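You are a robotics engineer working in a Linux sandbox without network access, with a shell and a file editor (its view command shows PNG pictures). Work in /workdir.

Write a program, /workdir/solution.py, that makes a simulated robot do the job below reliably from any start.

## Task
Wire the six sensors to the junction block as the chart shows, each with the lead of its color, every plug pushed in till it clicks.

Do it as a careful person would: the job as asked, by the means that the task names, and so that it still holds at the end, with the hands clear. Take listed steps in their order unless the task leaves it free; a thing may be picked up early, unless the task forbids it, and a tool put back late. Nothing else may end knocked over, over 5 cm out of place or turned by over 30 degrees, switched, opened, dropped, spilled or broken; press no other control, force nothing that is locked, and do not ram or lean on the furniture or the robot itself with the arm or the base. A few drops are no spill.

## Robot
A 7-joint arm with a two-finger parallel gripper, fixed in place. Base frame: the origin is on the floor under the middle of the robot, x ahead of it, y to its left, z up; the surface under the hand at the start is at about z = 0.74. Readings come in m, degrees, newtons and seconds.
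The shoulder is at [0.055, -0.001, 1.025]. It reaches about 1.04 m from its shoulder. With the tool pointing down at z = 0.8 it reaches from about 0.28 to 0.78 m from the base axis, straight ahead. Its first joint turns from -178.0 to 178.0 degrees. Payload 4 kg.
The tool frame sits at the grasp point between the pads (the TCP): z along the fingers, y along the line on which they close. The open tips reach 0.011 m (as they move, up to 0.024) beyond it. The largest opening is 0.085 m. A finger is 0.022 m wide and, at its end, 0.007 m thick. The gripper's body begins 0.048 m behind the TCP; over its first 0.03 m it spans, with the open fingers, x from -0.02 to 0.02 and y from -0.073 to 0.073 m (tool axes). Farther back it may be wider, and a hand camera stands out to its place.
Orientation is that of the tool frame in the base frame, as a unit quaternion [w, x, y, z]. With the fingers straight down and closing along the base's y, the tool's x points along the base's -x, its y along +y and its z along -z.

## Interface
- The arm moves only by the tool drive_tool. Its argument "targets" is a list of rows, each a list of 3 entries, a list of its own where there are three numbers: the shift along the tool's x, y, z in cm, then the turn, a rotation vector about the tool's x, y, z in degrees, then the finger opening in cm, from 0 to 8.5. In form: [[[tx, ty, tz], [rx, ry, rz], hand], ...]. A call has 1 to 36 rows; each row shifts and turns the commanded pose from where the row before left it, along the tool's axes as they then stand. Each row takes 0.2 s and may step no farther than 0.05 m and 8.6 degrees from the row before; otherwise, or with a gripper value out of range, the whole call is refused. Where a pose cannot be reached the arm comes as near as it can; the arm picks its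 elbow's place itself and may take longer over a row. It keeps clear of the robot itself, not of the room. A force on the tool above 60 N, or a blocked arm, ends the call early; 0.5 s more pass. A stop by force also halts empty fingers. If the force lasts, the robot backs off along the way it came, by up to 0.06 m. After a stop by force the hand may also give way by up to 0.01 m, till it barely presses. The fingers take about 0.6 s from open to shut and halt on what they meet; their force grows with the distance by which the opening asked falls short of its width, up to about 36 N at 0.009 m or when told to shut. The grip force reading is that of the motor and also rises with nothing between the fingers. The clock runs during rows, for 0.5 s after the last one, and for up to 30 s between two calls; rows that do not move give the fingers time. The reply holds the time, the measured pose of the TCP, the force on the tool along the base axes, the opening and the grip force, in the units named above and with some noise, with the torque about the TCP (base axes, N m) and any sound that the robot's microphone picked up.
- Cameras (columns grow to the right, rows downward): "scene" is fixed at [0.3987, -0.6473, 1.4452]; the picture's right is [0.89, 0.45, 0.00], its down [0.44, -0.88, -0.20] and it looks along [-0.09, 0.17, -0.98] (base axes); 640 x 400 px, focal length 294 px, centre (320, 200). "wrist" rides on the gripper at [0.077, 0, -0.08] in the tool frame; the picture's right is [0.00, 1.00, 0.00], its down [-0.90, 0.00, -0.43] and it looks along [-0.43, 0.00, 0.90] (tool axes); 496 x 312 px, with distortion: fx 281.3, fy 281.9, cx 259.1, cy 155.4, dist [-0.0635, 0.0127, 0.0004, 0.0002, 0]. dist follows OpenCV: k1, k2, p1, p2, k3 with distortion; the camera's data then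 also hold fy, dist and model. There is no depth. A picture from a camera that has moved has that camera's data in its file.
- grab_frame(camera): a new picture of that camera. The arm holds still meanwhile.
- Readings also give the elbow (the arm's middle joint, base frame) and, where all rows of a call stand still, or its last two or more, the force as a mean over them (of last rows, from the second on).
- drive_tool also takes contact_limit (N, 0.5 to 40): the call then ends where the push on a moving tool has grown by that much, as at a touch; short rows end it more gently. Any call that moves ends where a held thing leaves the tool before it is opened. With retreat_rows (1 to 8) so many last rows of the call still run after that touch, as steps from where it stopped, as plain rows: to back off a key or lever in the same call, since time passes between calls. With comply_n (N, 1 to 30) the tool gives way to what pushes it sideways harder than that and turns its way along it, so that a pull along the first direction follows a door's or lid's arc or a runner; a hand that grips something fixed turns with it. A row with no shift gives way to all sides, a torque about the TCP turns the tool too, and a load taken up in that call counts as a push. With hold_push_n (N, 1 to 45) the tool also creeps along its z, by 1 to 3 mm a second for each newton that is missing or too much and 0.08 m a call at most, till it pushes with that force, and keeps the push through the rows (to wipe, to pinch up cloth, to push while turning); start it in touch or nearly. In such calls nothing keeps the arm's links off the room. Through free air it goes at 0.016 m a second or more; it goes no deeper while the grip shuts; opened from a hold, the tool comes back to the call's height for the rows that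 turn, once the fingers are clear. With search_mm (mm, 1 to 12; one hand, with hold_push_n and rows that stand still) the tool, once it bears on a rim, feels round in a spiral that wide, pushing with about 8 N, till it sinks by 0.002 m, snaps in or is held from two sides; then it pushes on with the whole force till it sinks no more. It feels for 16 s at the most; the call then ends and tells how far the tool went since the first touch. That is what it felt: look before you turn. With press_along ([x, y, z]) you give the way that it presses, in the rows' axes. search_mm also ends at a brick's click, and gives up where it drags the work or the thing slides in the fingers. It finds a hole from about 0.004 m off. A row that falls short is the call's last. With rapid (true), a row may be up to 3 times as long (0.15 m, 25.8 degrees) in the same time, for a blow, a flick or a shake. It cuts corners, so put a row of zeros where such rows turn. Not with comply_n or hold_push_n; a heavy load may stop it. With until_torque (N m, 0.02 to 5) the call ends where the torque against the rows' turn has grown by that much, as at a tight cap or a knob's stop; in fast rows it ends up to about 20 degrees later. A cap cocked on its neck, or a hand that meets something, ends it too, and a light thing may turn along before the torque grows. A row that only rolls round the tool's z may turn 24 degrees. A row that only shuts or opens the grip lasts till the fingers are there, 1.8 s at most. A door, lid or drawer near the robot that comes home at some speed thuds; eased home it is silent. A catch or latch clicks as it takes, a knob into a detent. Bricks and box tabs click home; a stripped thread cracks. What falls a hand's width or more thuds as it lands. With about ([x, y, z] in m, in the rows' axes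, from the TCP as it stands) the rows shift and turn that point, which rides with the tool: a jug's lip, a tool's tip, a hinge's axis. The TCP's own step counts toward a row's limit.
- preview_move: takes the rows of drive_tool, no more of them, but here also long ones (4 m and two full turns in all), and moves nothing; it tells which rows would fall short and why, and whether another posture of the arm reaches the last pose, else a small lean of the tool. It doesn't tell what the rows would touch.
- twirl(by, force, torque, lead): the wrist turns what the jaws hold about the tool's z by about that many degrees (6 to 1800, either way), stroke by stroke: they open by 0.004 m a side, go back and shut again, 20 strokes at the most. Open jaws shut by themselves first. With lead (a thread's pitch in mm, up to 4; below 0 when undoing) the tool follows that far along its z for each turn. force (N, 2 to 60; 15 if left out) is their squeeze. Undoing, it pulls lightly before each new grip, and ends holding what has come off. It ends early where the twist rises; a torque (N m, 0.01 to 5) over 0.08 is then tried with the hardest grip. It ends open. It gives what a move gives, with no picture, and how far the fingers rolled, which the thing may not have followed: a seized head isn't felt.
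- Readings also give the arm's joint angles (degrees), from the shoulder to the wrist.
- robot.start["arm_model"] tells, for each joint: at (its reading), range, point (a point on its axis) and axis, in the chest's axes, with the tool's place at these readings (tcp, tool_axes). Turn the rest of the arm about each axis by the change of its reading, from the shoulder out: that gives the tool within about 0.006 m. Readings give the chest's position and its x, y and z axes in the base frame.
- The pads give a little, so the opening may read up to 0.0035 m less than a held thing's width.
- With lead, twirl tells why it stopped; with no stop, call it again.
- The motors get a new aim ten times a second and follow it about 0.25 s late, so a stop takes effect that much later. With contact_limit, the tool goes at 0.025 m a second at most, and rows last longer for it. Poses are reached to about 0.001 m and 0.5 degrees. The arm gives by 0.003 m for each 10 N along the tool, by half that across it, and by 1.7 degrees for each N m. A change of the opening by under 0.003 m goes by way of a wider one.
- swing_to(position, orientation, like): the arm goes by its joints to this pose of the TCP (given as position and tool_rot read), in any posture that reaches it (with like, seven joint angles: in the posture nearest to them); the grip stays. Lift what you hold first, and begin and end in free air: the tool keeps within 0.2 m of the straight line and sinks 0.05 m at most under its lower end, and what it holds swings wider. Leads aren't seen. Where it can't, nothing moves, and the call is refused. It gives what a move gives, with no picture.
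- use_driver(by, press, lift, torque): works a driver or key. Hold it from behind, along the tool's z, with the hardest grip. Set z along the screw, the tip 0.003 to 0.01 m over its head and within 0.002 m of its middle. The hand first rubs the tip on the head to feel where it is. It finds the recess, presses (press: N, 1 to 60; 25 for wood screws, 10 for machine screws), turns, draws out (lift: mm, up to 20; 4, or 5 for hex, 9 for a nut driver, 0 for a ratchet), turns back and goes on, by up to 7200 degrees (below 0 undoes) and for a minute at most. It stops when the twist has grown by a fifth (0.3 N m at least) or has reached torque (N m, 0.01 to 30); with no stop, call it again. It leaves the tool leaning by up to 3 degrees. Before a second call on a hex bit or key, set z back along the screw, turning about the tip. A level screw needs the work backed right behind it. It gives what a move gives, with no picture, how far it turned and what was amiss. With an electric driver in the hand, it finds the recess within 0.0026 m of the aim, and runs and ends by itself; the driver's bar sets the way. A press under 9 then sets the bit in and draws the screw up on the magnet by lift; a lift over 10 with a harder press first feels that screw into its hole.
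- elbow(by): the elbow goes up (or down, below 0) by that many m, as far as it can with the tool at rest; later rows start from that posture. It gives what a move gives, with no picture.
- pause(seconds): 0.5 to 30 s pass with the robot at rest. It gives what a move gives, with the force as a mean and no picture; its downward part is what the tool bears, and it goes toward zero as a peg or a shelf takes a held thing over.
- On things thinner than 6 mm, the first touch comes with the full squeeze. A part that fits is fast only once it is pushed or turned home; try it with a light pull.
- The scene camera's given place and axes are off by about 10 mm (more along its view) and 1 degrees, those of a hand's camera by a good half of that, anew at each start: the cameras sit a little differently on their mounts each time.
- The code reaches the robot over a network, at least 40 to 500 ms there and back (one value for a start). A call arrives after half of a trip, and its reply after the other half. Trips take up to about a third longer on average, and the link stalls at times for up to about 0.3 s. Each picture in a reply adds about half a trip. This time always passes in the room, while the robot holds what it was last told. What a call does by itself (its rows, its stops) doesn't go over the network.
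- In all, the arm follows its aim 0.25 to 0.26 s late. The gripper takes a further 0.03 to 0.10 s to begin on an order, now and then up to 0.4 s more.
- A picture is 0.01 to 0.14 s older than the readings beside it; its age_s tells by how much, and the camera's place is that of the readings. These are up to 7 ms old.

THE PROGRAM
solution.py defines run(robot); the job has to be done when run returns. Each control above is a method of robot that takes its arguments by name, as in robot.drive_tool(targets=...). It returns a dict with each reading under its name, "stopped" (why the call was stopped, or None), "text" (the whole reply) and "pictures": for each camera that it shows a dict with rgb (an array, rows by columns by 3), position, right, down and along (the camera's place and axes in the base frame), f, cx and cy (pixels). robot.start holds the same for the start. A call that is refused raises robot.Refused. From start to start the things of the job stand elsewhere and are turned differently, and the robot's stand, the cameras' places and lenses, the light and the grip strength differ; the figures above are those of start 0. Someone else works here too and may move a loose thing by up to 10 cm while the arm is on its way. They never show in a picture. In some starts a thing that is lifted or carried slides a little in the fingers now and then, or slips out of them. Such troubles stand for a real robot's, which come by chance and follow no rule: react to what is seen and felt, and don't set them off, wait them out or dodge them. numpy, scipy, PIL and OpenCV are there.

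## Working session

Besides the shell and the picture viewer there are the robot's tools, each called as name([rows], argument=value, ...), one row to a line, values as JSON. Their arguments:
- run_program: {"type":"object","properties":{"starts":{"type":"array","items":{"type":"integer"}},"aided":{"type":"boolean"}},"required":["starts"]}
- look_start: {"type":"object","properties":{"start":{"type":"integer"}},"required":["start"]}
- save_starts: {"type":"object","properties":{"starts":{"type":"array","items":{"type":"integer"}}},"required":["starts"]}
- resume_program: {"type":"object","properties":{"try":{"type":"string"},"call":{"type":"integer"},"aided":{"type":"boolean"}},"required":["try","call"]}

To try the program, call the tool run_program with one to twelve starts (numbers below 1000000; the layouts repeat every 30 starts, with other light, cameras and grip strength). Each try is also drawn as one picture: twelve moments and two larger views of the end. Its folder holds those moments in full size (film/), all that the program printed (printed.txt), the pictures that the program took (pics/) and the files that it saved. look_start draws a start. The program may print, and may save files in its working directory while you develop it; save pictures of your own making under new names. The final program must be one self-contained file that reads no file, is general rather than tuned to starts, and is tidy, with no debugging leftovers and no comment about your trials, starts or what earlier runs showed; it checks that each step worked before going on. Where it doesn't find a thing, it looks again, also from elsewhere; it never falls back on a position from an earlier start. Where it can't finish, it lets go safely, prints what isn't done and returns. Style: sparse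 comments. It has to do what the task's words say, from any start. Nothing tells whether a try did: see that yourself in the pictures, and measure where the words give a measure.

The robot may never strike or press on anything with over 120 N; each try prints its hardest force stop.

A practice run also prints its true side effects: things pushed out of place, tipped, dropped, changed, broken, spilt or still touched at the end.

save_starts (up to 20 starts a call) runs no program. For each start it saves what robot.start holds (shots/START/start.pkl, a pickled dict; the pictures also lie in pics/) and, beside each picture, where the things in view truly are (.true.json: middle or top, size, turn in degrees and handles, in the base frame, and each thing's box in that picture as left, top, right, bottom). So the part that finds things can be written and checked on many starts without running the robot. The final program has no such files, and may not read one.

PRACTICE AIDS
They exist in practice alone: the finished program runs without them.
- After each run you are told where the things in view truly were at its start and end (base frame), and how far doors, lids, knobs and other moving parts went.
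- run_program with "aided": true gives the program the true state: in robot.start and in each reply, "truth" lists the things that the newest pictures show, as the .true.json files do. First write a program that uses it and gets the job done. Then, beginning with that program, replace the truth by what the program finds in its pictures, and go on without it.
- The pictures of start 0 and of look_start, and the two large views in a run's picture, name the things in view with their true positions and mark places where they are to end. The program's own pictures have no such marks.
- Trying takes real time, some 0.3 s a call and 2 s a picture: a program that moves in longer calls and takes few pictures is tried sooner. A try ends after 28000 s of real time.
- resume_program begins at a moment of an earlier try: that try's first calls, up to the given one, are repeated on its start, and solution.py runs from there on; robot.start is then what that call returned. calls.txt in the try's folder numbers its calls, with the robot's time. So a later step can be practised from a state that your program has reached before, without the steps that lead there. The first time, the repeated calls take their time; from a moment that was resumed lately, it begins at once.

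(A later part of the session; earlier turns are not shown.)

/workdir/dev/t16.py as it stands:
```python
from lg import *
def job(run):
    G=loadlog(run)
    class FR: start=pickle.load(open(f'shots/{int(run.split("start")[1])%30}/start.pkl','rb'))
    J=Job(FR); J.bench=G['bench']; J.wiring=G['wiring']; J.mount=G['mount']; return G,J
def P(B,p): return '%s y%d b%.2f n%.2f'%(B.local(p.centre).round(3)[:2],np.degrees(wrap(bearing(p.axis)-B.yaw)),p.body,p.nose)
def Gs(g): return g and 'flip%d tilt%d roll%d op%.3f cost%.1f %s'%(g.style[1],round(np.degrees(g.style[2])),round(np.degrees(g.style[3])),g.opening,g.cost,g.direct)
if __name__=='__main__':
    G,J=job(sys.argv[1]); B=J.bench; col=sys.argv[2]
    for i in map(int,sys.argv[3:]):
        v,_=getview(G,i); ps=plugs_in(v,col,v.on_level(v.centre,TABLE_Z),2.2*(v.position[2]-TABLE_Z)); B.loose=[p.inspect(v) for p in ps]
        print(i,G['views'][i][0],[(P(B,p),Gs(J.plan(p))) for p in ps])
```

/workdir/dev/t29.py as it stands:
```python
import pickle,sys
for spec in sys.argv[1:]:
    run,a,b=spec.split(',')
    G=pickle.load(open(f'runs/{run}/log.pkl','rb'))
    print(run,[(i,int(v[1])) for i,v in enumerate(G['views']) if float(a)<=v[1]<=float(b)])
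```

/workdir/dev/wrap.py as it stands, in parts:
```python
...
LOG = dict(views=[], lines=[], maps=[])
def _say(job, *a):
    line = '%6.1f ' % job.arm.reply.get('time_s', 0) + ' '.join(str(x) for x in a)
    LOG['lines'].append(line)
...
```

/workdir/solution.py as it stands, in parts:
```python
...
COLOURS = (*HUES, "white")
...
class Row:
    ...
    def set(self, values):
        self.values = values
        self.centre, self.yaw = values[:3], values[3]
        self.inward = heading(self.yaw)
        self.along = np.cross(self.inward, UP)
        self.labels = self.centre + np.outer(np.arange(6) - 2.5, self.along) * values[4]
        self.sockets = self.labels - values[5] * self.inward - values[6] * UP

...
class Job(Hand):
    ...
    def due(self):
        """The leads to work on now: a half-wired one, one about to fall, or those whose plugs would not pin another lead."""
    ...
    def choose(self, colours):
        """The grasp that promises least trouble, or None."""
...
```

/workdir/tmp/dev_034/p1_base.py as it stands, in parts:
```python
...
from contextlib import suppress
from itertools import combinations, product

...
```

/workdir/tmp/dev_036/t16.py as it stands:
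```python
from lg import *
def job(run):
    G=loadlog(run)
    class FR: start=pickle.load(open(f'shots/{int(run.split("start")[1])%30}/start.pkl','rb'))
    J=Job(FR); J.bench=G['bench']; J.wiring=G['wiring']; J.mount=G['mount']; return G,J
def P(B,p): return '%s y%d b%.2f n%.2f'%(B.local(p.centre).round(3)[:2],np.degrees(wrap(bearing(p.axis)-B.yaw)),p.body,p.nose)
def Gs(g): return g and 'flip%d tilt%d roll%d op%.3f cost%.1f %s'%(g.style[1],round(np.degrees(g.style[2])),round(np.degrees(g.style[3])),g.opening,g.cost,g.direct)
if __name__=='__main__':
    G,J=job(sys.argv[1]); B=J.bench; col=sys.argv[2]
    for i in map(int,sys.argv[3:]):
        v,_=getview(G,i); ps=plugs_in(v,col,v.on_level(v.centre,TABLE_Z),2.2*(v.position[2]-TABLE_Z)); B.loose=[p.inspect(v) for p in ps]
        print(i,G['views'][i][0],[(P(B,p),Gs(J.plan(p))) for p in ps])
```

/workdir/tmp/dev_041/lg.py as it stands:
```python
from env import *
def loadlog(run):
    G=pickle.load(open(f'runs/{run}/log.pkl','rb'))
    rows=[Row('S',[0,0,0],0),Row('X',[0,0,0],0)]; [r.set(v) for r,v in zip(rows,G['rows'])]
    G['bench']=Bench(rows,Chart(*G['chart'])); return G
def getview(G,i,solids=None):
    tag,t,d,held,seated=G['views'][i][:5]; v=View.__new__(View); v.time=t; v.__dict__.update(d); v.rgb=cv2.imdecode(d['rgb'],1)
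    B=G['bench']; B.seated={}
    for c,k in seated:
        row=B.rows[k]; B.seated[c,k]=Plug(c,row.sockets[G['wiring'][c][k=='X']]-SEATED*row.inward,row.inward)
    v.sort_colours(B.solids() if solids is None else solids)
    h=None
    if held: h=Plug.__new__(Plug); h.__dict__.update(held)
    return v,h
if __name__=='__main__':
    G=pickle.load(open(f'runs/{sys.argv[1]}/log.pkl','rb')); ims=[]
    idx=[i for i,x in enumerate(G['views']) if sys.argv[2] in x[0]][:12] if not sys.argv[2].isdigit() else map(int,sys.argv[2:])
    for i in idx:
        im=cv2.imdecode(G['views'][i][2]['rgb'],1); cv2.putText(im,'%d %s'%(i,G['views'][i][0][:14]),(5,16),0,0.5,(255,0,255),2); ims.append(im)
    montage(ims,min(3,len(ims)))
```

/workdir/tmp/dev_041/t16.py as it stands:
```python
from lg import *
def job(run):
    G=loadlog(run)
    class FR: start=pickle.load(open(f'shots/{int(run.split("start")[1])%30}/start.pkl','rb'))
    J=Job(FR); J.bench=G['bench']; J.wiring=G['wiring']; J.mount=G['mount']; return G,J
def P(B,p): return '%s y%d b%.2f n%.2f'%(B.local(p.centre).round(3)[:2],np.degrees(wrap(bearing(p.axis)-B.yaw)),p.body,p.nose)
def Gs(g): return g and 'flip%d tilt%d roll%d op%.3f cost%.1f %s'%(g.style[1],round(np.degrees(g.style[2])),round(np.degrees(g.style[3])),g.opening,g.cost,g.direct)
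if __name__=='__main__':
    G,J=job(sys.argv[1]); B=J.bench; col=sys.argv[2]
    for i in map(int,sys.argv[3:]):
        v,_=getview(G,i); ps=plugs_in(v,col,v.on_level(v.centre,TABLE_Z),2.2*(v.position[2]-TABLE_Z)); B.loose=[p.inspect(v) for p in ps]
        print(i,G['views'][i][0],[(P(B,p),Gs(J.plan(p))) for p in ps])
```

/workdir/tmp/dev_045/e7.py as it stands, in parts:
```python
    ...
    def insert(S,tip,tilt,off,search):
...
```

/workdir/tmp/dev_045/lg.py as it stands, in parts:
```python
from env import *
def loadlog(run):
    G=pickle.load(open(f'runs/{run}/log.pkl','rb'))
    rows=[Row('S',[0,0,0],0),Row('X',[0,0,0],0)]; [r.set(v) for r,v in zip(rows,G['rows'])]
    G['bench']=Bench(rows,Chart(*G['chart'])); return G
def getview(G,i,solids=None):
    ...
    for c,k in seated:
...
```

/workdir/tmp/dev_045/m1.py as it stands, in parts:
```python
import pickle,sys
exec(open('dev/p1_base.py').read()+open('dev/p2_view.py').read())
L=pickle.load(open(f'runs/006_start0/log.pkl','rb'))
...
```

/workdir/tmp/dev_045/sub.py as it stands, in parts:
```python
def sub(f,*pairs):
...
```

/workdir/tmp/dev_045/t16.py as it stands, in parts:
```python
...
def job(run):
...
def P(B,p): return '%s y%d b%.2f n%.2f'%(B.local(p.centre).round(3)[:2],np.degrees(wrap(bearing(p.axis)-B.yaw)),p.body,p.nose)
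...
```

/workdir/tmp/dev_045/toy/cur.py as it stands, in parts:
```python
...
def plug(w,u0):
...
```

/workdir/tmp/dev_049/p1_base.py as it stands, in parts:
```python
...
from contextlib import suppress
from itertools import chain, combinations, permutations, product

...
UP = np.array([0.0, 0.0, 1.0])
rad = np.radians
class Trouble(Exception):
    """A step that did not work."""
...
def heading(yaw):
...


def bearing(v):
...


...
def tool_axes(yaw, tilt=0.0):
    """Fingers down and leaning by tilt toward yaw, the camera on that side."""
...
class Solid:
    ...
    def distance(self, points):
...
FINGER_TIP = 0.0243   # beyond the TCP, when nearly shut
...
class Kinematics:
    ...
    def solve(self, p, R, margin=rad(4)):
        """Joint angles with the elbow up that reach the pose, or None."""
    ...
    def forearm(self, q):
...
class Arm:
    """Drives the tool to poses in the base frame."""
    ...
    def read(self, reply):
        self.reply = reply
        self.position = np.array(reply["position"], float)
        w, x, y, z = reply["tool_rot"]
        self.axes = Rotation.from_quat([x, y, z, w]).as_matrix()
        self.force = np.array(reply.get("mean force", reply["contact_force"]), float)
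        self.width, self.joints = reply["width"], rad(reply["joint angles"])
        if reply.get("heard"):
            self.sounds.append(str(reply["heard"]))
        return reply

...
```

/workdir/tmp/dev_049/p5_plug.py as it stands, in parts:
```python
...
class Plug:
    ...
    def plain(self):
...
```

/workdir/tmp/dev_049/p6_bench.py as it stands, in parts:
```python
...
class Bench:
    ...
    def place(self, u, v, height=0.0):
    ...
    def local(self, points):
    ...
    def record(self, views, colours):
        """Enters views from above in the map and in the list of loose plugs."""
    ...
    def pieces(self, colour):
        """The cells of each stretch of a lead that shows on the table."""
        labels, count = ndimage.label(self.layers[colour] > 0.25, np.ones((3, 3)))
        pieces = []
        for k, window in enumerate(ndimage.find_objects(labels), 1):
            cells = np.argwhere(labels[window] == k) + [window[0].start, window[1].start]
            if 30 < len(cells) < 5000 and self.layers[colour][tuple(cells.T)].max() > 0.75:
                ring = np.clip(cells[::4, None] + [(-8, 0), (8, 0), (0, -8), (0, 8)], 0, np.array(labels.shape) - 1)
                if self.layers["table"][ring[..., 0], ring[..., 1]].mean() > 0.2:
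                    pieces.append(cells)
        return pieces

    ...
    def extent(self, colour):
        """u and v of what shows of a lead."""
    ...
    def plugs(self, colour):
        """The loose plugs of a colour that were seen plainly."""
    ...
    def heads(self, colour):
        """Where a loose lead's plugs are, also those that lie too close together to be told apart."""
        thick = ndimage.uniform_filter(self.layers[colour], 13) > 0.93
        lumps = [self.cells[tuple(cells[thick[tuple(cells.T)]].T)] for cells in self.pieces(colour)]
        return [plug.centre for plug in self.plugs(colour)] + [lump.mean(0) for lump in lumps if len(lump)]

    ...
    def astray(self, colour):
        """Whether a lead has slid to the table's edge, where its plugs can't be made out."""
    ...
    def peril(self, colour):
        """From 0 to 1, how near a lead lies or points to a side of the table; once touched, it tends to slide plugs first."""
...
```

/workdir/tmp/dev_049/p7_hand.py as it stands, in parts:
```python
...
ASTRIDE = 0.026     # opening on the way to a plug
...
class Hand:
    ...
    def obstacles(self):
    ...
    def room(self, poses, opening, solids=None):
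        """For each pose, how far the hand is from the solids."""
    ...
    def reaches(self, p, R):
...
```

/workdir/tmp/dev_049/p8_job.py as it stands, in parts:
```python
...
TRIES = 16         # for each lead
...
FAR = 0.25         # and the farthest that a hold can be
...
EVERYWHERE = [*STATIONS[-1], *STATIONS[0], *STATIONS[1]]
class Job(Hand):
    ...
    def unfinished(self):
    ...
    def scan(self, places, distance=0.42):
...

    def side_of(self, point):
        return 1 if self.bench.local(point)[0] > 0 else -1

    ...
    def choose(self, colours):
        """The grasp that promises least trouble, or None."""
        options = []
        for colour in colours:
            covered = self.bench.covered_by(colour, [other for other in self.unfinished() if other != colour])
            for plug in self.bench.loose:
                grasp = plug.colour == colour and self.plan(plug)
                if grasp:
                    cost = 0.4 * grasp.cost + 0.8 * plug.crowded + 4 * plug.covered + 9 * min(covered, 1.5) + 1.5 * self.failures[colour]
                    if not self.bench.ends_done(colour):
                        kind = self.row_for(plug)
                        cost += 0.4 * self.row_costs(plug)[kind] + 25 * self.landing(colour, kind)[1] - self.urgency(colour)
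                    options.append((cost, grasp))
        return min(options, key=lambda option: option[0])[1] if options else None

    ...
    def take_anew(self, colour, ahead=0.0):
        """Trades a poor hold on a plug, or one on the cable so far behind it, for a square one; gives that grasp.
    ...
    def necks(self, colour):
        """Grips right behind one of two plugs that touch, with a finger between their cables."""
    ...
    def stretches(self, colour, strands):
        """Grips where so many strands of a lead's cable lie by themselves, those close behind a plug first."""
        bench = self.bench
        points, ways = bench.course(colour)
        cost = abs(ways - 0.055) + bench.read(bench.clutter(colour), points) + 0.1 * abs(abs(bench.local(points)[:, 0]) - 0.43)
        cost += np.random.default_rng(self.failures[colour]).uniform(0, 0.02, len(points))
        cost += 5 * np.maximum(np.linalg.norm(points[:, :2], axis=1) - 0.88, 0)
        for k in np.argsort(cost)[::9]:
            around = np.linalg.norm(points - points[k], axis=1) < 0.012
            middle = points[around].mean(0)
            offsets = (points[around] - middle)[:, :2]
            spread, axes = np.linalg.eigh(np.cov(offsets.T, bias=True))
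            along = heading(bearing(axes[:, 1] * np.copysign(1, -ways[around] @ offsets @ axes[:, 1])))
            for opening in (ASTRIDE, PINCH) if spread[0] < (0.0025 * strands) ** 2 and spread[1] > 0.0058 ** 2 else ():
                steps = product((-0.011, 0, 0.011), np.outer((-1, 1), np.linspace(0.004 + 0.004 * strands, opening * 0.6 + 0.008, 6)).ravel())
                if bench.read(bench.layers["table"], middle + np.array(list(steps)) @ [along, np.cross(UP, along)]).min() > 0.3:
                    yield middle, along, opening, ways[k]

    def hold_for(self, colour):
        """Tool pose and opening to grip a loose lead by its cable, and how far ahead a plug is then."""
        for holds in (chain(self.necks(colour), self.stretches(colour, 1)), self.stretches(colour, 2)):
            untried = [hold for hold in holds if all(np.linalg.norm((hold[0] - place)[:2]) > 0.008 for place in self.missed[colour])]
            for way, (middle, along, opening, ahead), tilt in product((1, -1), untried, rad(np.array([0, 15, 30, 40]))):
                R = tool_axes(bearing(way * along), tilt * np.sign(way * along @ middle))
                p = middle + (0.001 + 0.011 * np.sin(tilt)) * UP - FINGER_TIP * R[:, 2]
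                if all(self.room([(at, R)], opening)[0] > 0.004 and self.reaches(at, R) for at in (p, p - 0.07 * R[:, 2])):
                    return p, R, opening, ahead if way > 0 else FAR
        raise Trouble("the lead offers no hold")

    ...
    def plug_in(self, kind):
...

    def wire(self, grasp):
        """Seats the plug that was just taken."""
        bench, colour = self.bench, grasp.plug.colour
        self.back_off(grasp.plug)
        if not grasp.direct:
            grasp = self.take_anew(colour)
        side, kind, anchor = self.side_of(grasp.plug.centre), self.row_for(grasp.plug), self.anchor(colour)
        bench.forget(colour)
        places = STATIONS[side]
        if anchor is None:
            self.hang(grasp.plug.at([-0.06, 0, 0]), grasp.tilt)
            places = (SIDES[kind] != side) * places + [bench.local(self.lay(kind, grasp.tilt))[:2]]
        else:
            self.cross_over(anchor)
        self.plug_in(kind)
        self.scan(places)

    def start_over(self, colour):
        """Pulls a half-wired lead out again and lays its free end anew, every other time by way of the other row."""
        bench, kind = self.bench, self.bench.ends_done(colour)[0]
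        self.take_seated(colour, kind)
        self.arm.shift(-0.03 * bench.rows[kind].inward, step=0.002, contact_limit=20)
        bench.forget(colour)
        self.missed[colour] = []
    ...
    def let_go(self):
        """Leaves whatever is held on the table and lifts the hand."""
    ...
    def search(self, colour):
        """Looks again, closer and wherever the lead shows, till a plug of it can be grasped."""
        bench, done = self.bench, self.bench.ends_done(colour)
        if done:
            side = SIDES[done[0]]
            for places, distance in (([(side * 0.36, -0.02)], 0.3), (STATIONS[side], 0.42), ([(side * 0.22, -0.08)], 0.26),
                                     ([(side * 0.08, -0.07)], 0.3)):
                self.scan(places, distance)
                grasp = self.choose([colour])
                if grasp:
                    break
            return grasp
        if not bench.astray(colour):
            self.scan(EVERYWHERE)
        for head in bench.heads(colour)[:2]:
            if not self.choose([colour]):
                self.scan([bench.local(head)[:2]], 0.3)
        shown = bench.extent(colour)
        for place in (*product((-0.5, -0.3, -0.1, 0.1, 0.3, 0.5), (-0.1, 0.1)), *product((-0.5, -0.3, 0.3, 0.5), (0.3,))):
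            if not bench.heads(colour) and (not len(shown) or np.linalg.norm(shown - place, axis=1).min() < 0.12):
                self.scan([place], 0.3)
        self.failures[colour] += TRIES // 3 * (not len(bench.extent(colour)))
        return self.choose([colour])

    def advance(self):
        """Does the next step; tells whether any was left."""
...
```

```bash
cd /workdir; for f in runs/03[46]_*/printed.txt runs/04[01]_*/printed.txt; do if grep -q -e 'Not wired' -e ABORT -e 'not where' -e 'slipped' -e 'turned in' -e 'sit well' $f; then echo "$(dirname $f | cut -c6-) $(head -1 $f | cut -c1-26) $(tail -1 $f | sed -e 's/.*\[\(.\)\([0-9]*:\)/\2/' -e "s/'//g" -e 's/sight:the plug is not where it was/GONE/g' -e 's/carry:the lead caught or slipped/SLIP/g' -e 's/hold_for:the lead offers no hold/NOHOLD/g' -e 's/line_up:the plug has turned in the fingers/TURNED/g' -e 's/refit_held:the plug does not sit well in the fingers/SIT/g' -e 's/close_on:the fingers//g'| cut -c1-330)"; fi; done
```

```text
034_start127 All six sensors are wired. 488:GONE, 934:search red, 974:drag red, 1009:setdown, 1213:search orange, 1280:pick_up:the plug is hemmed in, 1352:setdown, 1400:SLIP]
034_start136 Not wired: the white lead cpu 267 views 179 1788.4  [survey failed, 785:TURNED, 810:setdown, 1174:search white, 1227:drag white, 1252:setdown, 1254:search white, 1310:drag white, 1336:setdown, 1338:search white, 1392:drag white, 1402:NOHOLD, 1424:search white, 1479:drag white, 1489:NOHOLD, 1510:search white, 1565:drag white, 1598:setdown, 1600:search whi
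034_start142 All six sensors are wired. 567:search yellow, 579:over yellow, 664:search yellow, 675:over yellow, 757:search yellow, 768:over yellow, 849:search yellow, 859:over yellow, 940:search yellow, 951:over yellow, 1034:search yellow, 1045:over yellow, 1130:search yellow, 1141:over yellow, 1678:search white, 1732:drag white, 1769:setdown, 1863:push False [], 1868
034_start94 All six sensors are wired. 282:GONE, 1138:search white, 1195:drag white, near, 1269:search white, 1308:GONE, 1333:search white, 1366:drag white, 1396:setdown, 1405:GONE, 1428:search white, 1457:drag white, near, 1597:TURNED, 1624:setdown]
036_start156 All six sensors are wired. 986:search green, 1049:SLIP]
036_start162 All six sensors are wired. 345:TURNED, 370:setdown, 893:search blue, 938:drag blue, 980:setdown, 1155:search red, 1220:drag red, 1249:setdown, "1262:close_on:something is in the fingers way"]
036_start163 ABORTED 222:search orange, 235:over orange, 321:search orange, 331:over orange, 418:search orange, 429:over orange, 523:search orange, 534:over orange, 622:search orange, 632:over orange, 719:search orange, 730:over orange, 817:search orange, 830:over orange, 917:search orange, 928:over orange, 1013:search orange, 1024:over orange, 1112
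036_start164 All six sensors are wired. 661:SLIP, 954:push False [], 985:push False [], 1016:push False [], 1022:plug_in:the plug did not go in, 1046:setdown, 1227:search orange, 1252:drag orange, near]
040_start182 ABORTED 1052:SLIP, 1061:SLIP, 1070:SLIP, 1081:SLIP, 1081:wire:the lead caught or slipped, 1100:setdown, 1157:SLIP, 1165:SLIP, 1173:SLIP, 1185:SLIP, 1185:wire:the lead caught or slipped, 1203:setdown, 1258:SLIP]
040_start185 All six sensors are wired. 136:SLIP, 136:wire:the lead caught or slipped, 262:push False [], 268:SIT, 743:search yellow, 768:over yellow]
040_start196 All six sensors are wired. 737:TURNED, 763:setdown, 1138:search white, 1165:drag white, near]
040_start202 All six sensors are wired. 415:search orange, 443:over orange, 737:GONE, 759:search yellow, 790:over yellow, 907: caught too much, 959: missed, 979:search yellow, 1009:over yellow, 1602:search white, 1632:drag white, near, "1709:close_on:something is in the fingers way", 1733:search white, 1769:drag white, near]
040_start207 All six sensors are wired. 521:search white, 971:search orange, 1028:drag orange, 1054:setdown, 1061:GONE, 1093:pick_up:the plug is hemmed in, 1115:search orange, 1147:drag orange, 1171:setdown, 1275:push False [], 1281:reseat, 1294: missed, 1401:search orange, 1421:over orange]
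041_start210 Not wired: the red lead 560:SLIP, 1162:search red, 1306:drag red, 1306:NOHOLD, 1335:search red, 1480:drag red, 1480:NOHOLD, 1510:search red, 1657:drag red, 1657:NOHOLD, 1686:search red, 1830:drag red, 1830:NOHOLD, 1859:search red, 2004:drag red, 2004:NOHOLD]
041_start214 All six sensors are wired. 677:pick_up:the plug is hemmed in, 1097:search red, 1139:drag red, 1166:setdown, 1178:glance:the plug is not where it was, 1182:search red, "1230:close_on:something is in the fingers way", 1249:search red, 1309:pick_up:the plug is hemmed in, 1329:search red, 1374:drag red, 1402:setdown, 1414:glance:the plug is not where it was, 
041_start217 Not wired: the blue lead 896:GONE, 947:GONE, 994:GONE, 1038:GONE, 1062:search orange, 1140:setdown, 1341:search blue, 1378:drag blue, 1415:setdown, 1429:glance:the plug is not where it was, 1432:search blue, 1468:pick_up:the plug is hemmed in, 1509:pick_up:the plug is hemmed in, 1536:search blue, 1590:drag blue, 1590:NOHOLD]
041_start224 Not wired: the red lead 1031:SLIP, 1031:wire:the lead caught or slipped, 1053:search red, 1115:drag red, 1154:setdown, 1173:chase:the plug got away, 1178:search red, 1207:drag red, 1207:NOHOLD, 1225:search red, 1337:drag red, 1337:NOHOLD, 1363:search red, 1475:drag red, 1475:NOHOLD, 1499:search red, 1619:drag red, 1619:NOHOLD]
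041_start226 All six sensors are wired. 721:TURNED, 747:setdown, 1122:search white]
041_start232 All six sensors are wired. 392:GONE, 411:search yellow, 437:over yellow, 543: caught too much, 588: missed, 630: caught too much]
041_start239 All six sensors are wired. 560:search blue, 583:over blue, 780:SLIP, 780:wire:the lead caught or slipped, 1142:search red, 1180:drag red, near, "1266:close_on:something is in the fingers way", 1352:search red, 1372:over red]
```

```bash
cd /workdir; for s in 284 261 269 272; do echo == $s; grep -e ' hold ' -e lowered -e 'at hand' -e DRAG -e TROUBLE runs/049_start$s/log.txt | cut -c1-110; done; python3 dev/t29.py 049_start284,1070,1220 049_start261,970,1200; grep ' scan ' runs/049_start261/log.txt | tail -12 | cut -c1-200;  grep ' scan ' runs/049_start284/log.txt | awk '$1>1070 && $1<1230' | cut -c1-200
```

```text
== 284
1127.8 DRAG orange
1127.8  hold [0.378, 0.304, 0.028] yaw -2 0.026 0.177
1132.6  hold [0.378, 0.308, 0.028] yaw 3 0.026 0.173
1203.7  lowered orange[0.406, -0.037, 0.006] y15 p0 b0.00 n0.00 hand [0.407, -0.041, 0.029] 0.0021
1203.7 !! TROUBLE in take_anew no plug came into the fingers | None | w 0.0021 [0.407, -0.041, 0.029] 
== 261
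1008.0 DRAG blue
1008.0  hold [-0.248, 0.36, 0.028] yaw -26 0.026 0.795
1011.2  hold [-0.248, 0.36, 0.028] yaw -26 0.026 0.795
1087.0  lowered blue[-0.406, -0.037, 0.006] y-15 p0 b0.00 n0.00 hand [-0.406, -0.035, 0.028] 0.0026
1087.0 !! TROUBLE in take_anew no plug came into the fingers | stopped in row 3: the force on the tool changed
1117.8 !! TROUBLE in sight the plug is not where it was | None | w 0.0263 [-0.515, 0.119, 0.154] 
1143.5 !! TROUBLE in sight the plug is not where it was | None | w 0.0257 [-0.362, -0.085, 0.116] 
== 269
 953.1 DRAG red
 953.1  hold [-0.373, 0.236, 0.028] yaw -30 0.014 0.037
 958.8  hold [-0.374, 0.237, 0.028] yaw -31 0.014 0.037
1027.0  lowered red[-0.4, 0.02, 0.006] y-15 p0 b0.00 n0.00 hand [-0.401, 0.02, 0.027] 0.003
1028.1   at hand (array([32. ,  0.8]), 'yaw', 0, 'b0.79 n0.97')
1031.8   at hand (array([12.1, -0.3]), 'yaw', -2, 'b0.00 n0.00')
1035.4   at hand (array([ 2.5, -0.2]), 'yaw', 0, 'b0.00 n0.00')
1052.5  lowered red[-0.4, 0.02, 0.006] y-15 p0 b0.00 n0.00 hand [-0.401, 0.017, 0.027] 0.0151
1053.5   at hand (array([-0.5, -0.3]), 'yaw', 0, 'b0.00 n0.00')
1057.3   at hand (array([-1.4,  0. ]), 'yaw', 0, 'b0.00 n0.00')
1255.1 !! TROUBLE in refit_held the plug does not sit well in the fingers | None | w 0.0 [-0.091, -0.059, 0.07
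1425.0 DRAG white
1425.0  hold [0.514, 0.233, 0.028] yaw -37 0.014 0.037
1429.7  hold [0.515, 0.233, 0.028] yaw -37 0.014 0.037
1495.0  lowered white[0.38, 0.08, 0.006] y15 p0 b0.00 n0.00 hand [0.381, 0.077, 0.028] 0.0032
1496.1   at hand (array([37.6, -2.9]), 'yaw', 0, 'b0.00 n0.91')
1499.7   at hand (array([ 6.7, -2.5]), 'yaw', 0, 'b0.00 n0.00')
1516.2  lowered white[0.38, 0.08, 0.006] y15 p0 b0.00 n0.00 hand [0.382, 0.073, 0.028] 0.0149
1517.2   at hand (array([ 0.3, -0.6]), 'yaw', 0, 'b0.00 n0.00')
1520.9   at hand (array([-5.1, -0.9]), 'yaw', 0, 'b0.00 n0.00')
1524.4   at hand (array([-6.6,  0.7]), 'yaw', 0, 'b0.00 n0.00')
1527.9   at hand (array([-1.9,  0.1]), 'yaw', -1, 'b0.00 n0.00')
== 272
 727.9 !! TROUBLE in pick_up the plug is hemmed in | None | w 0.0259 [-0.353, 0.218, 0.117] 
 849.5 !! TROUBLE in carry the lead caught or slipped | stopped in row 9: the held thing left the tool; the co
1173.0 DRAG red
1173.0  hold [-0.382, 0.193, 0.025] yaw -57 0.014 0.037
1177.1  hold [-0.382, 0.194, 0.025] yaw -57 0.014 0.037
1237.0  lowered red[-0.36, 0.12, 0.006] y-29 p0 b0.00 n0.00 hand [-0.359, 0.121, 0.027] 0.0034
1238.0   at hand (array([42.4, -1.5]), 'yaw', -2, 'b0.98 n0.90')
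1241.3   at hand (array([ 7.3, -0.4]), 'yaw', 1, 'b0.00 n0.00')
1245.0   at hand (array([-2.,  1.]), 'yaw', 0, 'b0.00 n0.00')
1260.2  lowered red[-0.34, 0.14, 0.006] y-29 p0 b0.00 n0.00 hand [-0.339, 0.141, 0.025] 0.015
1261.2   at hand (array([-0.1,  0.6]), 'yaw', 0, 'b0.00 n0.00')
1264.4   at hand (array([-2.7, -0.1]), 'yaw', 0, 'b0.00 n0.00')
049_start284 [(68, 1073), (69, 1076), (70, 1084), (71, 1088), (72, 1092), (73, 1096), (74, 1099), (75, 1108), (76, 1116), (77, 1124), (78, 1127), (79, 1132), (80, 1213), (81, 1217)]
049_start261 [(66, 976), (67, 978), (68, 985), (69, 988), (70, 992), (71, 996), (72, 999), (73, 1008), (74, 1011), (75, 1094), (76, 1097), (77, 1105), (78, 1107), (79, 1110), (80, 1112), (81, 1115), (82, 1117), (83, 1122), (84, 1125), (85, 1136), (86, 1138), (87, 1141), (88, 1143), (89, 1151), (90, 1154), (91, 1164), (92, 1166)]
 741.8 scan yellow[-0.423, -0.025, 0.007] y17 p0 b0.94 n0.56; white[0.49, 0.172, 0.007] y-41 p0 b0.84 n0.63; white[0.452, 0.219, 0.007] y-37 p0 b0.89 n0.57
 815.8 scan white[0.49, 0.172, 0.007] y-41 p0 b0.84 n0.63; white[0.452, 0.219, 0.007] y-37 p0 b0.89 n0.57
 900.7 scan white[0.381, 0.004, 0.007] y-26 p0 b0.82 n0.64
 978.9 scan 
 999.1 scan 
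1008.0 scan 
1011.2 scan 
1097.5 scan blue[-0.345, 0.092, 0.007] y-37 p0 b0.92 n0.66; blue[-0.548, 0.052, 0.007] y95 p0 b0.92 n0.43
1125.6 scan blue[-0.416, -0.052, 0.007] y-179 p0 b0.93 n0.55; blue[-0.322, 0.182, 0.007] y-9 p0 b0.89 n0.61
1154.7 scan blue[-0.378, -0.058, 0.007] y-156 p0 b0.93 n0.55; blue[-0.337, 0.209, 0.007] y7 p0 b0.90 n0.60; blue[-0.408, -0.044, 0.007] y-175 p0 b0.90 n0.44
1249.0 scan blue[-0.364, -0.038, 0.007] y19 p0 b0.95 n0.58
1323.2 scan 
1076.3 scan 
1099.8 scan 
1108.4 scan 
1116.0 scan 
1124.0 scan 
1127.8 scan orange[0.351, 0.49, 0.007] y6 p0 b0.92 n0.67
1132.6 scan orange[0.351, 0.49, 0.007] y6 p0 b0.92 n0.67
1217.3 scan orange[0.332, 0.122, 0.007] y36 p0 b0.91 n0.59; orange[0.385, 0.13, 0.007] y12 p0 b0.92 n0.63
```

```bash
cd /workdir; for d in runs/047_* runs/048_*; do python3 - $d <<'EOF'
import sys,re
d=sys.argv[1]; L=open(d+'/log.txt').read().split('\n'); ev=open(d+'/printed.txt').read()
holds=[(float(l.split()[0]),l.split()[-1],l.split()[-2]) for l in L if ' hold [' in l]
E=re.findall(r"'(\d+):([^']*)'",ev); out=[]
drags=[int(t) for t,e in E if e.startswith('drag')]+[9999]
for a,b in zip(drags,drags[1:]):
    h=[x for x in holds if a<=x[0]<b]
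    res=[e[:22] for t,e in E if a<int(t)<b and not e.startswith('lower')]
    out.append((h[-1][1] if h else None,res[:1]))
print(d[5:],out)
EOF
done
```

```text
047_start240 [('0.026', ['OK orange c[6.8, -0.0,']), ('0.026', ['work_along:the lead go'])]
047_start241 [('0.026', ['OK white c[-5.1, 0.5, ']), ('0.026', ['OK white c[0.9, -0.1, ']), ('0.026', ['OK white c[-4.5, 0.5, '])]
047_start243 [(None, []), (None, []), (None, []), (None, []), (None, []), (None, [])]
047_start244 [('0.026', ['work_along:the lead go'])]
047_start247 [('0.026', ['OK yellow c[-2.8, -0.1']), ('0.026', [])]
047_start251 [('0.026', ['OK red c[0.4, 0.4, 21.']), ('0.014', ['work_along:the lead go'])]
047_start253 [('0.026', ['OK yellow c[-5.3, -0.4']), ('0.026', ['work_along:the lead go']), ('0.026', ['OK yellow c[1.3, -0.3,'])]
047_start254 [('0.014', ['work_along:the lead go']), ('0.026', ['OK yellow c[-3.7, -0.0']), ('0.026', ['work_along:the lead go'])]
048_start240 [('0.08', ['take_anew:no plug came']), ('0.055', ['take_anew:no plug came'])]
048_start242 [('0.078', ['OK orange c[5.5, -0.4,']), ('0.057', ['OK blue c[-3.1, 0.2, 1'])]
048_start243 [('0.055', ['OK white c[5.2, 0.5, 2']), ('0.11', ['OK blue c[-1.6, -0.2, ']), ('0.191', ['take_anew:no plug came'])]
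048_start244 [('0.056', ['OK white c[-0.1, 0.0, ']), ('0.183', ['take_anew:no plug came'])]
048_start247 [('0.055', ['OK yellow c[2.3, 0.4, ']), ('0.117', ['take_anew:no plug came'])]
048_start251 [('0.057', ['OK red c[2.0, -0.0, 19']), ('0.109', ['work_along:the lead go'])]
048_start253 [('0.049', ['OK yellow c[1.9, 0.1, ']), ('0.133', ['take_anew:no plug came'])]
048_start254 [('0.058', ['OK white c[2.2, 0.6, 2']), ('0.109', ['refit_held:the plug do'])]
```

```bash
cd /workdir/dev; python3 - <<'EOF'
from sub import sub
sub('p8_job.py',
'''    def side_of(self, point):
''', '''    def trace(self, colour):
        """Looks at the far end of a lead whose plugs may lie beyond the pictures."""
        shown = self.bench.extent(colour)
        if len(self.bench.plugs(colour)) < 2 and np.any(shown[:, 1] > 0.22):
            u, v = shown[shown[:, 1].argmax()]
            self.scan([(u, min(v + 0.03, 0.42))], 0.3)

    def side_of(self, point):
''',
'''            if grasp:
                return grasp
            ahead = FAR if ahead is None else ahead
''', '''            if grasp:
                grasp.direct = True
                return grasp
            ahead = FAR if ahead is None else ahead
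''',
'''    def wire(self, grasp):
        """Seats the plug that was just taken."""
''', '''    def wire(self, grasp, chances=2):
        """Seats the plug that was just taken; a loose lead is gripped anew, not let go, if the plug slides in the fingers."""
''',
'''        self.plug_in(kind)
        self.scan(places)
''', '''        try:
            self.plug_in(kind)
        except Trouble:
            if not (chances and anchor is None and self.holds()):
                raise
            self.wire(self.take_anew(colour), chances - 1)
        else:
            self.scan(places)
''',
'''        if not bench.astray(colour):
            self.scan(EVERYWHERE)
        for head in bench.heads(colour)[:2]:
''', '''        if not bench.astray(colour):
            self.scan(EVERYWHERE)
        self.trace(colour)
        for head in bench.heads(colour)[:2]:
''',
'''                self.scan([place], 0.3)
        self.failures[colour] += TRIES // 3''', '''                self.scan([place], 0.3)
        if not bench.heads(colour):
            self.trace(colour)
        self.failures[colour] += TRIES // 3''',
'''            self.scan(EVERYWHERE)
            while self.advance():
''', '''            self.scan(EVERYWHERE)
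            for colour in self.unfinished():
                self.trace(colour)
            while self.advance():
''',
'''        for k in np.argsort(cost)[::9]:
            around = np.linalg.norm(points - points[k], axis=1) < 0.012
            middle = points[around].mean(0)
''', '''        given = []
        for k in np.argsort(cost)[::9]:
            around = np.linalg.norm(points - points[k], axis=1) < 0.012
            middle = points[around].mean(0)
            if any(np.linalg.norm(middle - other) < 0.005 for other in given):
                continue
''',
'''                    yield middle, along, opening, ways[k]
''', '''                    given.append(middle)
                    yield middle, along, opening, ways[k]
''',
('''        for holds in (chain(self.necks(colour), self.stretches(colour, 1)), self.stretches(colour, 2)):''', '''        raise Trouble("the lead offers no hold")'''),
'''        single, double = [*self.necks(colour), *self.stretches(colour, 1)], [*self.stretches(colour, 2)]
        slanted = [(middle, heading(bearing(along) + skew), opening, ahead) for middle, along, opening, ahead in single
                   for skew in (rad(30), rad(-30)) if opening == ASTRIDE]
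        for holds in (single, double, slanted):
            untried = [hold for hold in holds if all(np.linalg.norm((hold[0] - place)[:2]) > 0.008 for place in self.missed[colour])]
            for way, (middle, along, opening, ahead), tilt in product((1, -1), untried, rad(np.array([0, 15, 30, 40]))):
                R = tool_axes(bearing(way * along), tilt * np.sign(way * along @ middle))
                p = middle + (0.001 + 0.011 * np.sin(tilt)) * UP - FINGER_TIP * R[:, 2]
                if all(self.room([(at, R)], opening)[0] > 0.004 and self.reaches(at, R) for at in (p, p - 0.07 * R[:, 2])):
                    return p, R, opening, ahead if way > 0 else FAR
''')
sub('p6_bench.py', '''        return [plug.centre for plug in self.plugs(colour)] + [lump.mean(0) for lump in lumps if len(lump)]''',
'''        plugs = [plug for plug in self.loose if plug.colour == colour
                 and (plug.plain() or plug.nose > 0.3 and self.read(self.layers[colour], plug.centre[None])[0] > 0.7)]
        return [plug.centre for plug in plugs] + [lump.mean(0) for lump in lumps if len(lump)]''')
sub('p1_base.py', 'import chain, combinations', 'import combinations')
EOF
cat sub.py; sed -n '/def hold_for/,/def take_by_cable/p' p8_job.py; cd ..; python3 dev/t22.py 049_start256,white,72,73,74 049_start270,yellow,84,85 049_start284,orange,77,78,79 049_start261,blue,72,73,74 2>&1 | cut -c1-330
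```

```text
def sub(f,*pairs):
    s=open(f'/workdir/dev/{f}').read()
    for a,b in zip(pairs[::2],pairs[1::2]):
        if isinstance(a,tuple):
            i=s.index(a[0]); j=s.index(a[1],i+1) if a[1] else len(s); s=s[:i]+b+s[j:]
        else:
            assert s.count(a)==1,(f,a,s.count(a)); s=s.replace(a,b)
    open(f'/workdir/dev/{f}','w').write(s)
    def hold_for(self, colour):
        """Tool pose and opening to grip a loose lead by its cable, and how far ahead a plug is then."""
        single, double = [*self.necks(colour), *self.stretches(colour, 1)], [*self.stretches(colour, 2)]
        slanted = [(middle, heading(bearing(along) + skew), opening, ahead) for middle, along, opening, ahead in single
                   for skew in (rad(30), rad(-30)) if opening == ASTRIDE]
        for holds in (single, double, slanted):
            untried = [hold for hold in holds if all(np.linalg.norm((hold[0] - place)[:2]) > 0.008 for place in self.missed[colour])]
            for way, (middle, along, opening, ahead), tilt in product((1, -1), untried, rad(np.array([0, 15, 30, 40]))):
                R = tool_axes(bearing(way * along), tilt * np.sign(way * along @ middle))
                p = middle + (0.001 + 0.011 * np.sin(tilt)) * UP - FINGER_TIP * R[:, 2]
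                if all(self.room([(at, R)], opening)[0] > 0.004 and self.reaches(at, R) for at in (p, p - 0.07 * R[:, 2])):
                    return p, R, opening, ahead if way > 0 else FAR
        raise Trouble("the lead offers no hold")

    def take_by_cable(self, colour):
049_start256,white,72,73,74 ['[0.139 0.308] y123 b0.69 n0.44'] [array([0.139, 0.308])] peril 0.0 the lead offers no hold 9.9
049_start270,yellow,84,85 [] [] peril 0.0 (np.float64(0.951), array([-0.408,  0.283,  0.027]), -103, -40, 0.026) 1.6
049_start284,orange,77,78,79 ['[0.351 0.49 ] y7 b0.92 n0.65'] [array([0.351, 0.49 ]), array([0.348, 0.498])] peril 0.0 (np.float64(0.174), array([0.378, 0.307, 0.028]), 2, 30, 0.026) 0.6
049_start261,blue,72,73,74 [] [] peril 0.0 (np.float64(0.798), array([-0.25 ,  0.357,  0.028]), -28, 30, 0.026) 0.5
```

```bash
cd /workdir; cat > dev/t32.py <<'EOF'
from t16 import *
run,col,*idx=sys.argv[1].split(',')
G,J=job(run); B=J.bench
for i in idx: B.record([getview(G,int(i))[0]],[col])
H=[h for h in J.stretches(col,1) if h[2]==ASTRIDE]
extra=[(B.place(u,v),heading(B.yaw+rad(y)),ASTRIDE,0) for u,v,y in ((0.31,0.41,-40),(0.32,0.44,0),(0.30,0.43,-55),(0.30,0.45,45))]
res=[]
for middle,along,opening,ahead in H+extra:
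    for skew in (0,30,-30):
        al=heading(bearing(along)+rad(skew))
        for way in (1,-1):
          for tilt in rad(np.array([0,15,22,30,40,50])):
            R = tool_axes(bearing(way * al), tilt * np.sign(way * al @ middle))
            p = middle + (0.001 + 0.011 * np.sin(tilt)) * UP - FINGER_TIP * R[:, 2]
            q=J.kinematics.solve(p,R)
            if q is None: continue
            fa=min(s.distance(J.kinematics.forearm(q)).min() for s in J.obstacles()); room=J.room([(p,R),(p-0.07*R[:,2],R)],opening).min()
            res.append((min(fa-0.065,room-0.004),B.local(middle).round(3)[:2].tolist(),skew,way,round(np.degrees(tilt)),round(fa,3),round(room,3)))
res.sort(key=lambda r:-r[0]); seen=[]
for r in res:
    if r[1] not in seen: seen.append(r[1]); print(r[1:])
    if len(seen)>9: break
EOF
python3 dev/t32.py 049_start256,white,72,73,74
```

```text
([0.32, 0.44], 30, 1, 50, np.float64(0.162), np.float64(0.103))
([0.3, 0.45], -30, -1, 40, np.float64(0.131), np.float64(0.072))
([0.31, 0.41], 30, 1, 40, np.float64(0.083), np.float64(0.034))
([0.277, 0.371], 30, -1, 22, np.float64(0.064), np.float64(0.018))
([0.285, 0.38], 30, 1, 22, np.float64(0.063), np.float64(0.002))
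([0.293, 0.388], 30, 1, 22, np.float64(0.062), np.float64(0.002))
([0.289, 0.384], 30, 1, 22, np.float64(0.061), np.float64(0.0))
([0.273, 0.367], 30, 1, 15, np.float64(0.06), np.float64(-0.003))
([0.268, 0.361], 30, -1, 30, np.float64(0.053), np.float64(-0.004))
([0.264, 0.357], 30, -1, 30, np.float64(0.055), np.float64(-0.011))
```

```bash
cd /workdir/dev; python3 - <<'EOF'
from sub import sub
sub('p8_job.py', 'rad(np.array([0, 15, 30, 40]))', 'rad(np.array([0, 15, 22, 30, 40]))',
'''        except Trouble:
            self.failures[colour] += 1
            self.let_go()
''', '''        except Trouble as trouble:
            print(f"Setback with the {colour} lead: {trouble}.")
            self.failures[colour] += 1
            self.let_go()
''')
EOF
cd ..; dev/build.sh final; python3 - <<'EOF'
import ast,re,builtins
s=open('solution.py').read(); t=ast.parse(s)
names=[]
for n in ast.walk(t):
    if isinstance(n,(ast.FunctionDef,ast.ClassDef)): names.append(n.name)
    elif isinstance(n,(ast.Import,ast.ImportFrom)): names+=[a.asname or a.name for a in n.names]
for n in t.body:
    if isinstance(n,ast.Assign): names+=[x.id for tg in n.targets for x in ast.walk(tg) if isinstance(x,ast.Name)]
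print('unused',[n for n in set(names) if len(re.findall(r'\b'+n+r'\b',s))<2])
# undefined globals and unused locals
import symtable
top=symtable.symtable(s,'s','exec'); G={x.get_name() for x in top.get_symbols() if x.is_assigned() or x.is_imported() or x.is_namespace()}
def walk(tb):
    for x in tb.get_symbols():
        if x.is_global() and x.is_referenced() and x.get_name() not in G and not hasattr(builtins,x.get_name()): print('undefined',tb.get_name(),x.get_name())
    for c in tb.get_children(): walk(c)
walk(top)
for f in ast.walk(t):
    if isinstance(f,ast.FunctionDef):
        st={x.id for x in ast.walk(f) if isinstance(x,ast.Name) and isinstance(x.ctx,ast.Store)}|{a.arg for a in f.args.args}
        ld={x.id for x in ast.walk(f) if isinstance(x,ast.Name) and isinstance(x.ctx,ast.Load)}
        if st-ld-{'_','self'}: print('unused local',f.name,st-ld-{'_','self'})
attrs={x.attr for x in ast.walk(t) if isinstance(x,ast.Attribute) and isinstance(x.ctx,ast.Store)}-{x.attr for x in ast.walk(t) if isinstance(x,ast.Attribute) and isinstance(x.ctx,ast.Load)}
print('attrs never read',attrs, 'longest line',max(map(len,s.split('\n'))))
EOF
grep -n '#' solution.py | grep -v -e '# ---' | cut -c1-170; sed -n 110,164p dev/p2_view.py
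```

```text
1922 solution.py
unused []
unused local pieces {'count'}
attrs never read {'reply'} longest line 142
91:FINGER_TIP = 0.0243   # beyond the TCP, when nearly shut
428:        "green": (100, 175, 0.58), "blue": (195, 255, 0.84)}   # from, to (degrees), usual chroma
440:    bottom = np.where(rgb > 250, top[..., None], image).min(2)   # a clipped channel is brighter than it reads
467:SOCKET_FROM_LABEL = (0.016, 0.032)   # in front, below
627:CHART_LINES = 0.224 - 0.0337 * np.arange(6)   # up the sheet from its foot
719:PLUG_HALF = 0.0075     # half the side of its square body
720:PLUG_TIP = 0.035       # from the middle of the body
721:SEATED = 0.0244        # from the middle of the body to the socket's face
732:        self.body = self.nose = self.fit = 0.0   # how plainly it was seen
893:LANE = 0.16   # how far the hand works its way along a cable at a time
900:    SIDE, FRONT = 0.6, -0.19   # the table's edges; colours beyond them are floor markings
908:        self.seated = {}   # (colour, row's kind): plug
1045:ASTRIDE = 0.026     # opening on the way to a plug
1046:PINCH = 0.014       # and to a cable with little room
1047:HELD_AT = 0.0185    # a plug's axis beyond the TCP
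1049:HOP = 0.046         # along a cable; too short to pass over a plug
1227:            arm.shift(0.005 * back)   # above a cable that lies alongside
1233:        self.close_on(grasp.p, grasp.R, (0.012, 0.0175 if grasp.plug.crowded else 0.0225))   # it may stand on an edge
1260:        here, aimed, lead = start, None, 0.004   # lead: how far the plug slides on while the fingers are open
1263:            if not plug and aimed is not None and 0.007 < arm.width < 0.009:   # they hold its nose
1272:                    arm.shift(0.008 * UP)   # over a second cable that a finger drags along
1301:        view.clear[colour] *= colour != "white"   # its body lies in the hand's shadow
1323:TRIES = 16         # for each lead
1324:SPAN = 0.34        # how far apart a lead's plugs may be put
1325:HANGING = 0.55     # the height at which a lead hangs free
1326:OVER_RAIL = 0.05   # and how much more it needs to clear the rail
1327:NUDGE = 0.003      # how far a finger's back may push a loose plug aside
1328:HANDY = 0.15       # the farthest behind a plug from which the hand works along to it
1329:FAR = 0.25         # and the farthest that a hold can be
1340:        self.missed = {colour: [] for colour in COLOURS}   # places where a plug could not be taken
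1341:        self.landed = {colour: [] for colour in COLOURS}   # and where a free end was set down
    return place[0], place[1], float(score[i, j])


def correlate(channels, seen, patterns, mask, least=0.6):
    """Normalised correlation of a pattern with the seen part of a picture, at every place."""
    def total(image, kernel):
        return cv2.filter2D(image.astype(np.float32), -1, kernel.astype(np.float32), borderType=cv2.BORDER_CONSTANT)

    count = np.maximum(total(seen, mask), 1.0)
    both = spread = contrast = 0
    for image, pattern in zip(channels, patterns):
        a, b = total(image * seen, mask), total(seen, pattern * mask)
        both = both + total(image * seen, pattern * mask) - a * b / count
        spread = spread + total(image * image * seen, mask) - a * a / count
        contrast = contrast + total(seen, pattern * pattern * mask) - b * b / count
    score = both / np.sqrt((np.maximum(spread, 0) + 1e-3 * count) * np.maximum(contrast, 1e-3))
    share = count / mask.sum()
    return np.where(share > least, score * share ** 0.25, -1.0)


# ----------------------------------------------------------------- colours

HUES = {"red": (-25, 11, 0.77), "orange": (11, 36, 1.1), "yellow": (36, 75, 1.0),
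        "green": (100, 175, 0.58), "blue": (195, 255, 0.84)}   # from, to (degrees), usual chroma
COLOURS = (*HUES, "white")


def ramp(x, low, high):
    return np.clip((x - low) / (high - low), 0, 1)


def tints(rgb, grey):
    """For each colour, black and bare table, how much each pixel looks like it beside the given grey."""
    image = rgb.astype(np.float32) / grey.astype(np.float32)
    top = image.max(2)
    bottom = np.where(rgb > 250, top[..., None], image).min(2)   # a clipped channel is brighter than it reads
    hue = (cv2.cvtColor(image / 8, cv2.COLOR_RGB2HSV)[..., 0] + 60) % 360 - 60
    saturation = (top - bottom) / np.maximum(top, 0.5)
    vivid = ramp(saturation, 0.15, 0.4)
    maps = {name: vivid * ramp(top - bottom, 0.15 * chroma, 0.7 * chroma) * ramp(hue, low - 3, low + 3) * ramp(hue, high + 3, high - 3)
            for name, (low, high, chroma) in HUES.items()}
    plain = np.where((vivid > 0.3) | (top < 0.6), 1.0, bottom)
    around = cv2.medianBlur(np.clip(100 * plain, 80, 255).astype(np.uint8), 61) / np.float32(100)
    maps["white"] = ramp(bottom / around, 1.05, np.clip(250 / grey.min() / around, 1.14, 1.35)) * (1 - vivid)
    maps["black"] = ramp(top / np.minimum(around, 1), 0.75, 0.25)
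    maps["table"] = ramp(saturation, 0.2, 0.1) * ramp(top, 0.4, 0.55) * (1 - maps["white"])
    return maps


def table_colour(pixels):
    """The usual shade among the light and weakly coloured pixels."""
    pixels = pixels.astype(np.float32)
    top, bottom = pixels.max(1), pixels.min(1)
    plain = pixels[(bottom > 0.62 * top) & (top > 0.5 * np.percentile(top, 75))]
    return np.maximum(np.median(plain if len(plain) else pixels, 0), 1)
```

```bash
cd /workdir/dev; python3 - <<'EOF'
from sub import sub
sub('p1_base.py', '''        self.reply = reply
''', '')
sub('p6_bench.py', 'labels, count = ndimage.label', 'labels, _ = ndimage.label')
sub('wrap.py', '''def _say(job''', '''_read = Arm.read
def _rd(self, reply):
    self.reply = reply
    return _read(self, reply)
Arm.read = _rd
def _say(job''')
EOF
cd ..; grep -n 'reply' dev/p[1-8]_*.py | cut -c1-140; python3 - <<'EOF'
import sys; sys.path.insert(0,'dev')
from t16 import *
# dry run of the new look and hold code on logged views
G,J=job('049_start277'); B=J.bench
B.record([getview(G,i)[0] for i in range(9,14)],list(COLOURS))
J.scan=lambda places,d=0.42: print('  scan',np.round(places,2).tolist(),d)
for c in COLOURS: print(c,len(B.plugs(c)),len(B.heads(c)),round(float(B.peril(c)),2),B.astray(c)); J.trace(c)
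g=J.choose(J.due()); print(P(B,g.plug),g.plug.colour)
EOF
dev/build.sh final; cp solution.py tmp/final_050.py; mkdir -p tmp/dev_050; cp dev/p[1-8]_*.py dev/wrap.py tmp/dev_050/
```

```text
dev/p1_base.py:210:    def read(self, reply):
dev/p1_base.py:211:        self.position = np.array(reply["position"], float)
dev/p1_base.py:212:        w, x, y, z = reply["tool_rot"]
dev/p1_base.py:214:        self.force = np.array(reply.get("mean force", reply["contact_force"]), float)
dev/p1_base.py:215:        self.width, self.joints = reply["width"], rad(reply["joint angles"])
dev/p1_base.py:216:        if reply.get("heard"):
dev/p1_base.py:217:            self.sounds.append(str(reply["heard"]))
dev/p1_base.py:218:        return reply
dev/p1_base.py:228:            reply = self.read(self.robot.drive_tool(targets=rows[i:i + 36], **options))
dev/p1_base.py:229:            if reply["stopped"] or "out of reach" in reply["text"]:
red 2 4 0.38 False
orange 0 3 0.44 False
  scan [[0.47, 0.32]] 0.3
yellow 2 4 0.0 False
green 2 3 1.0 False
blue 2 2 0.0 False
white 2 2 0.29 False
[-0.506  0.03 ] y19 b0.88 n0.67 green
1921 solution.py
```

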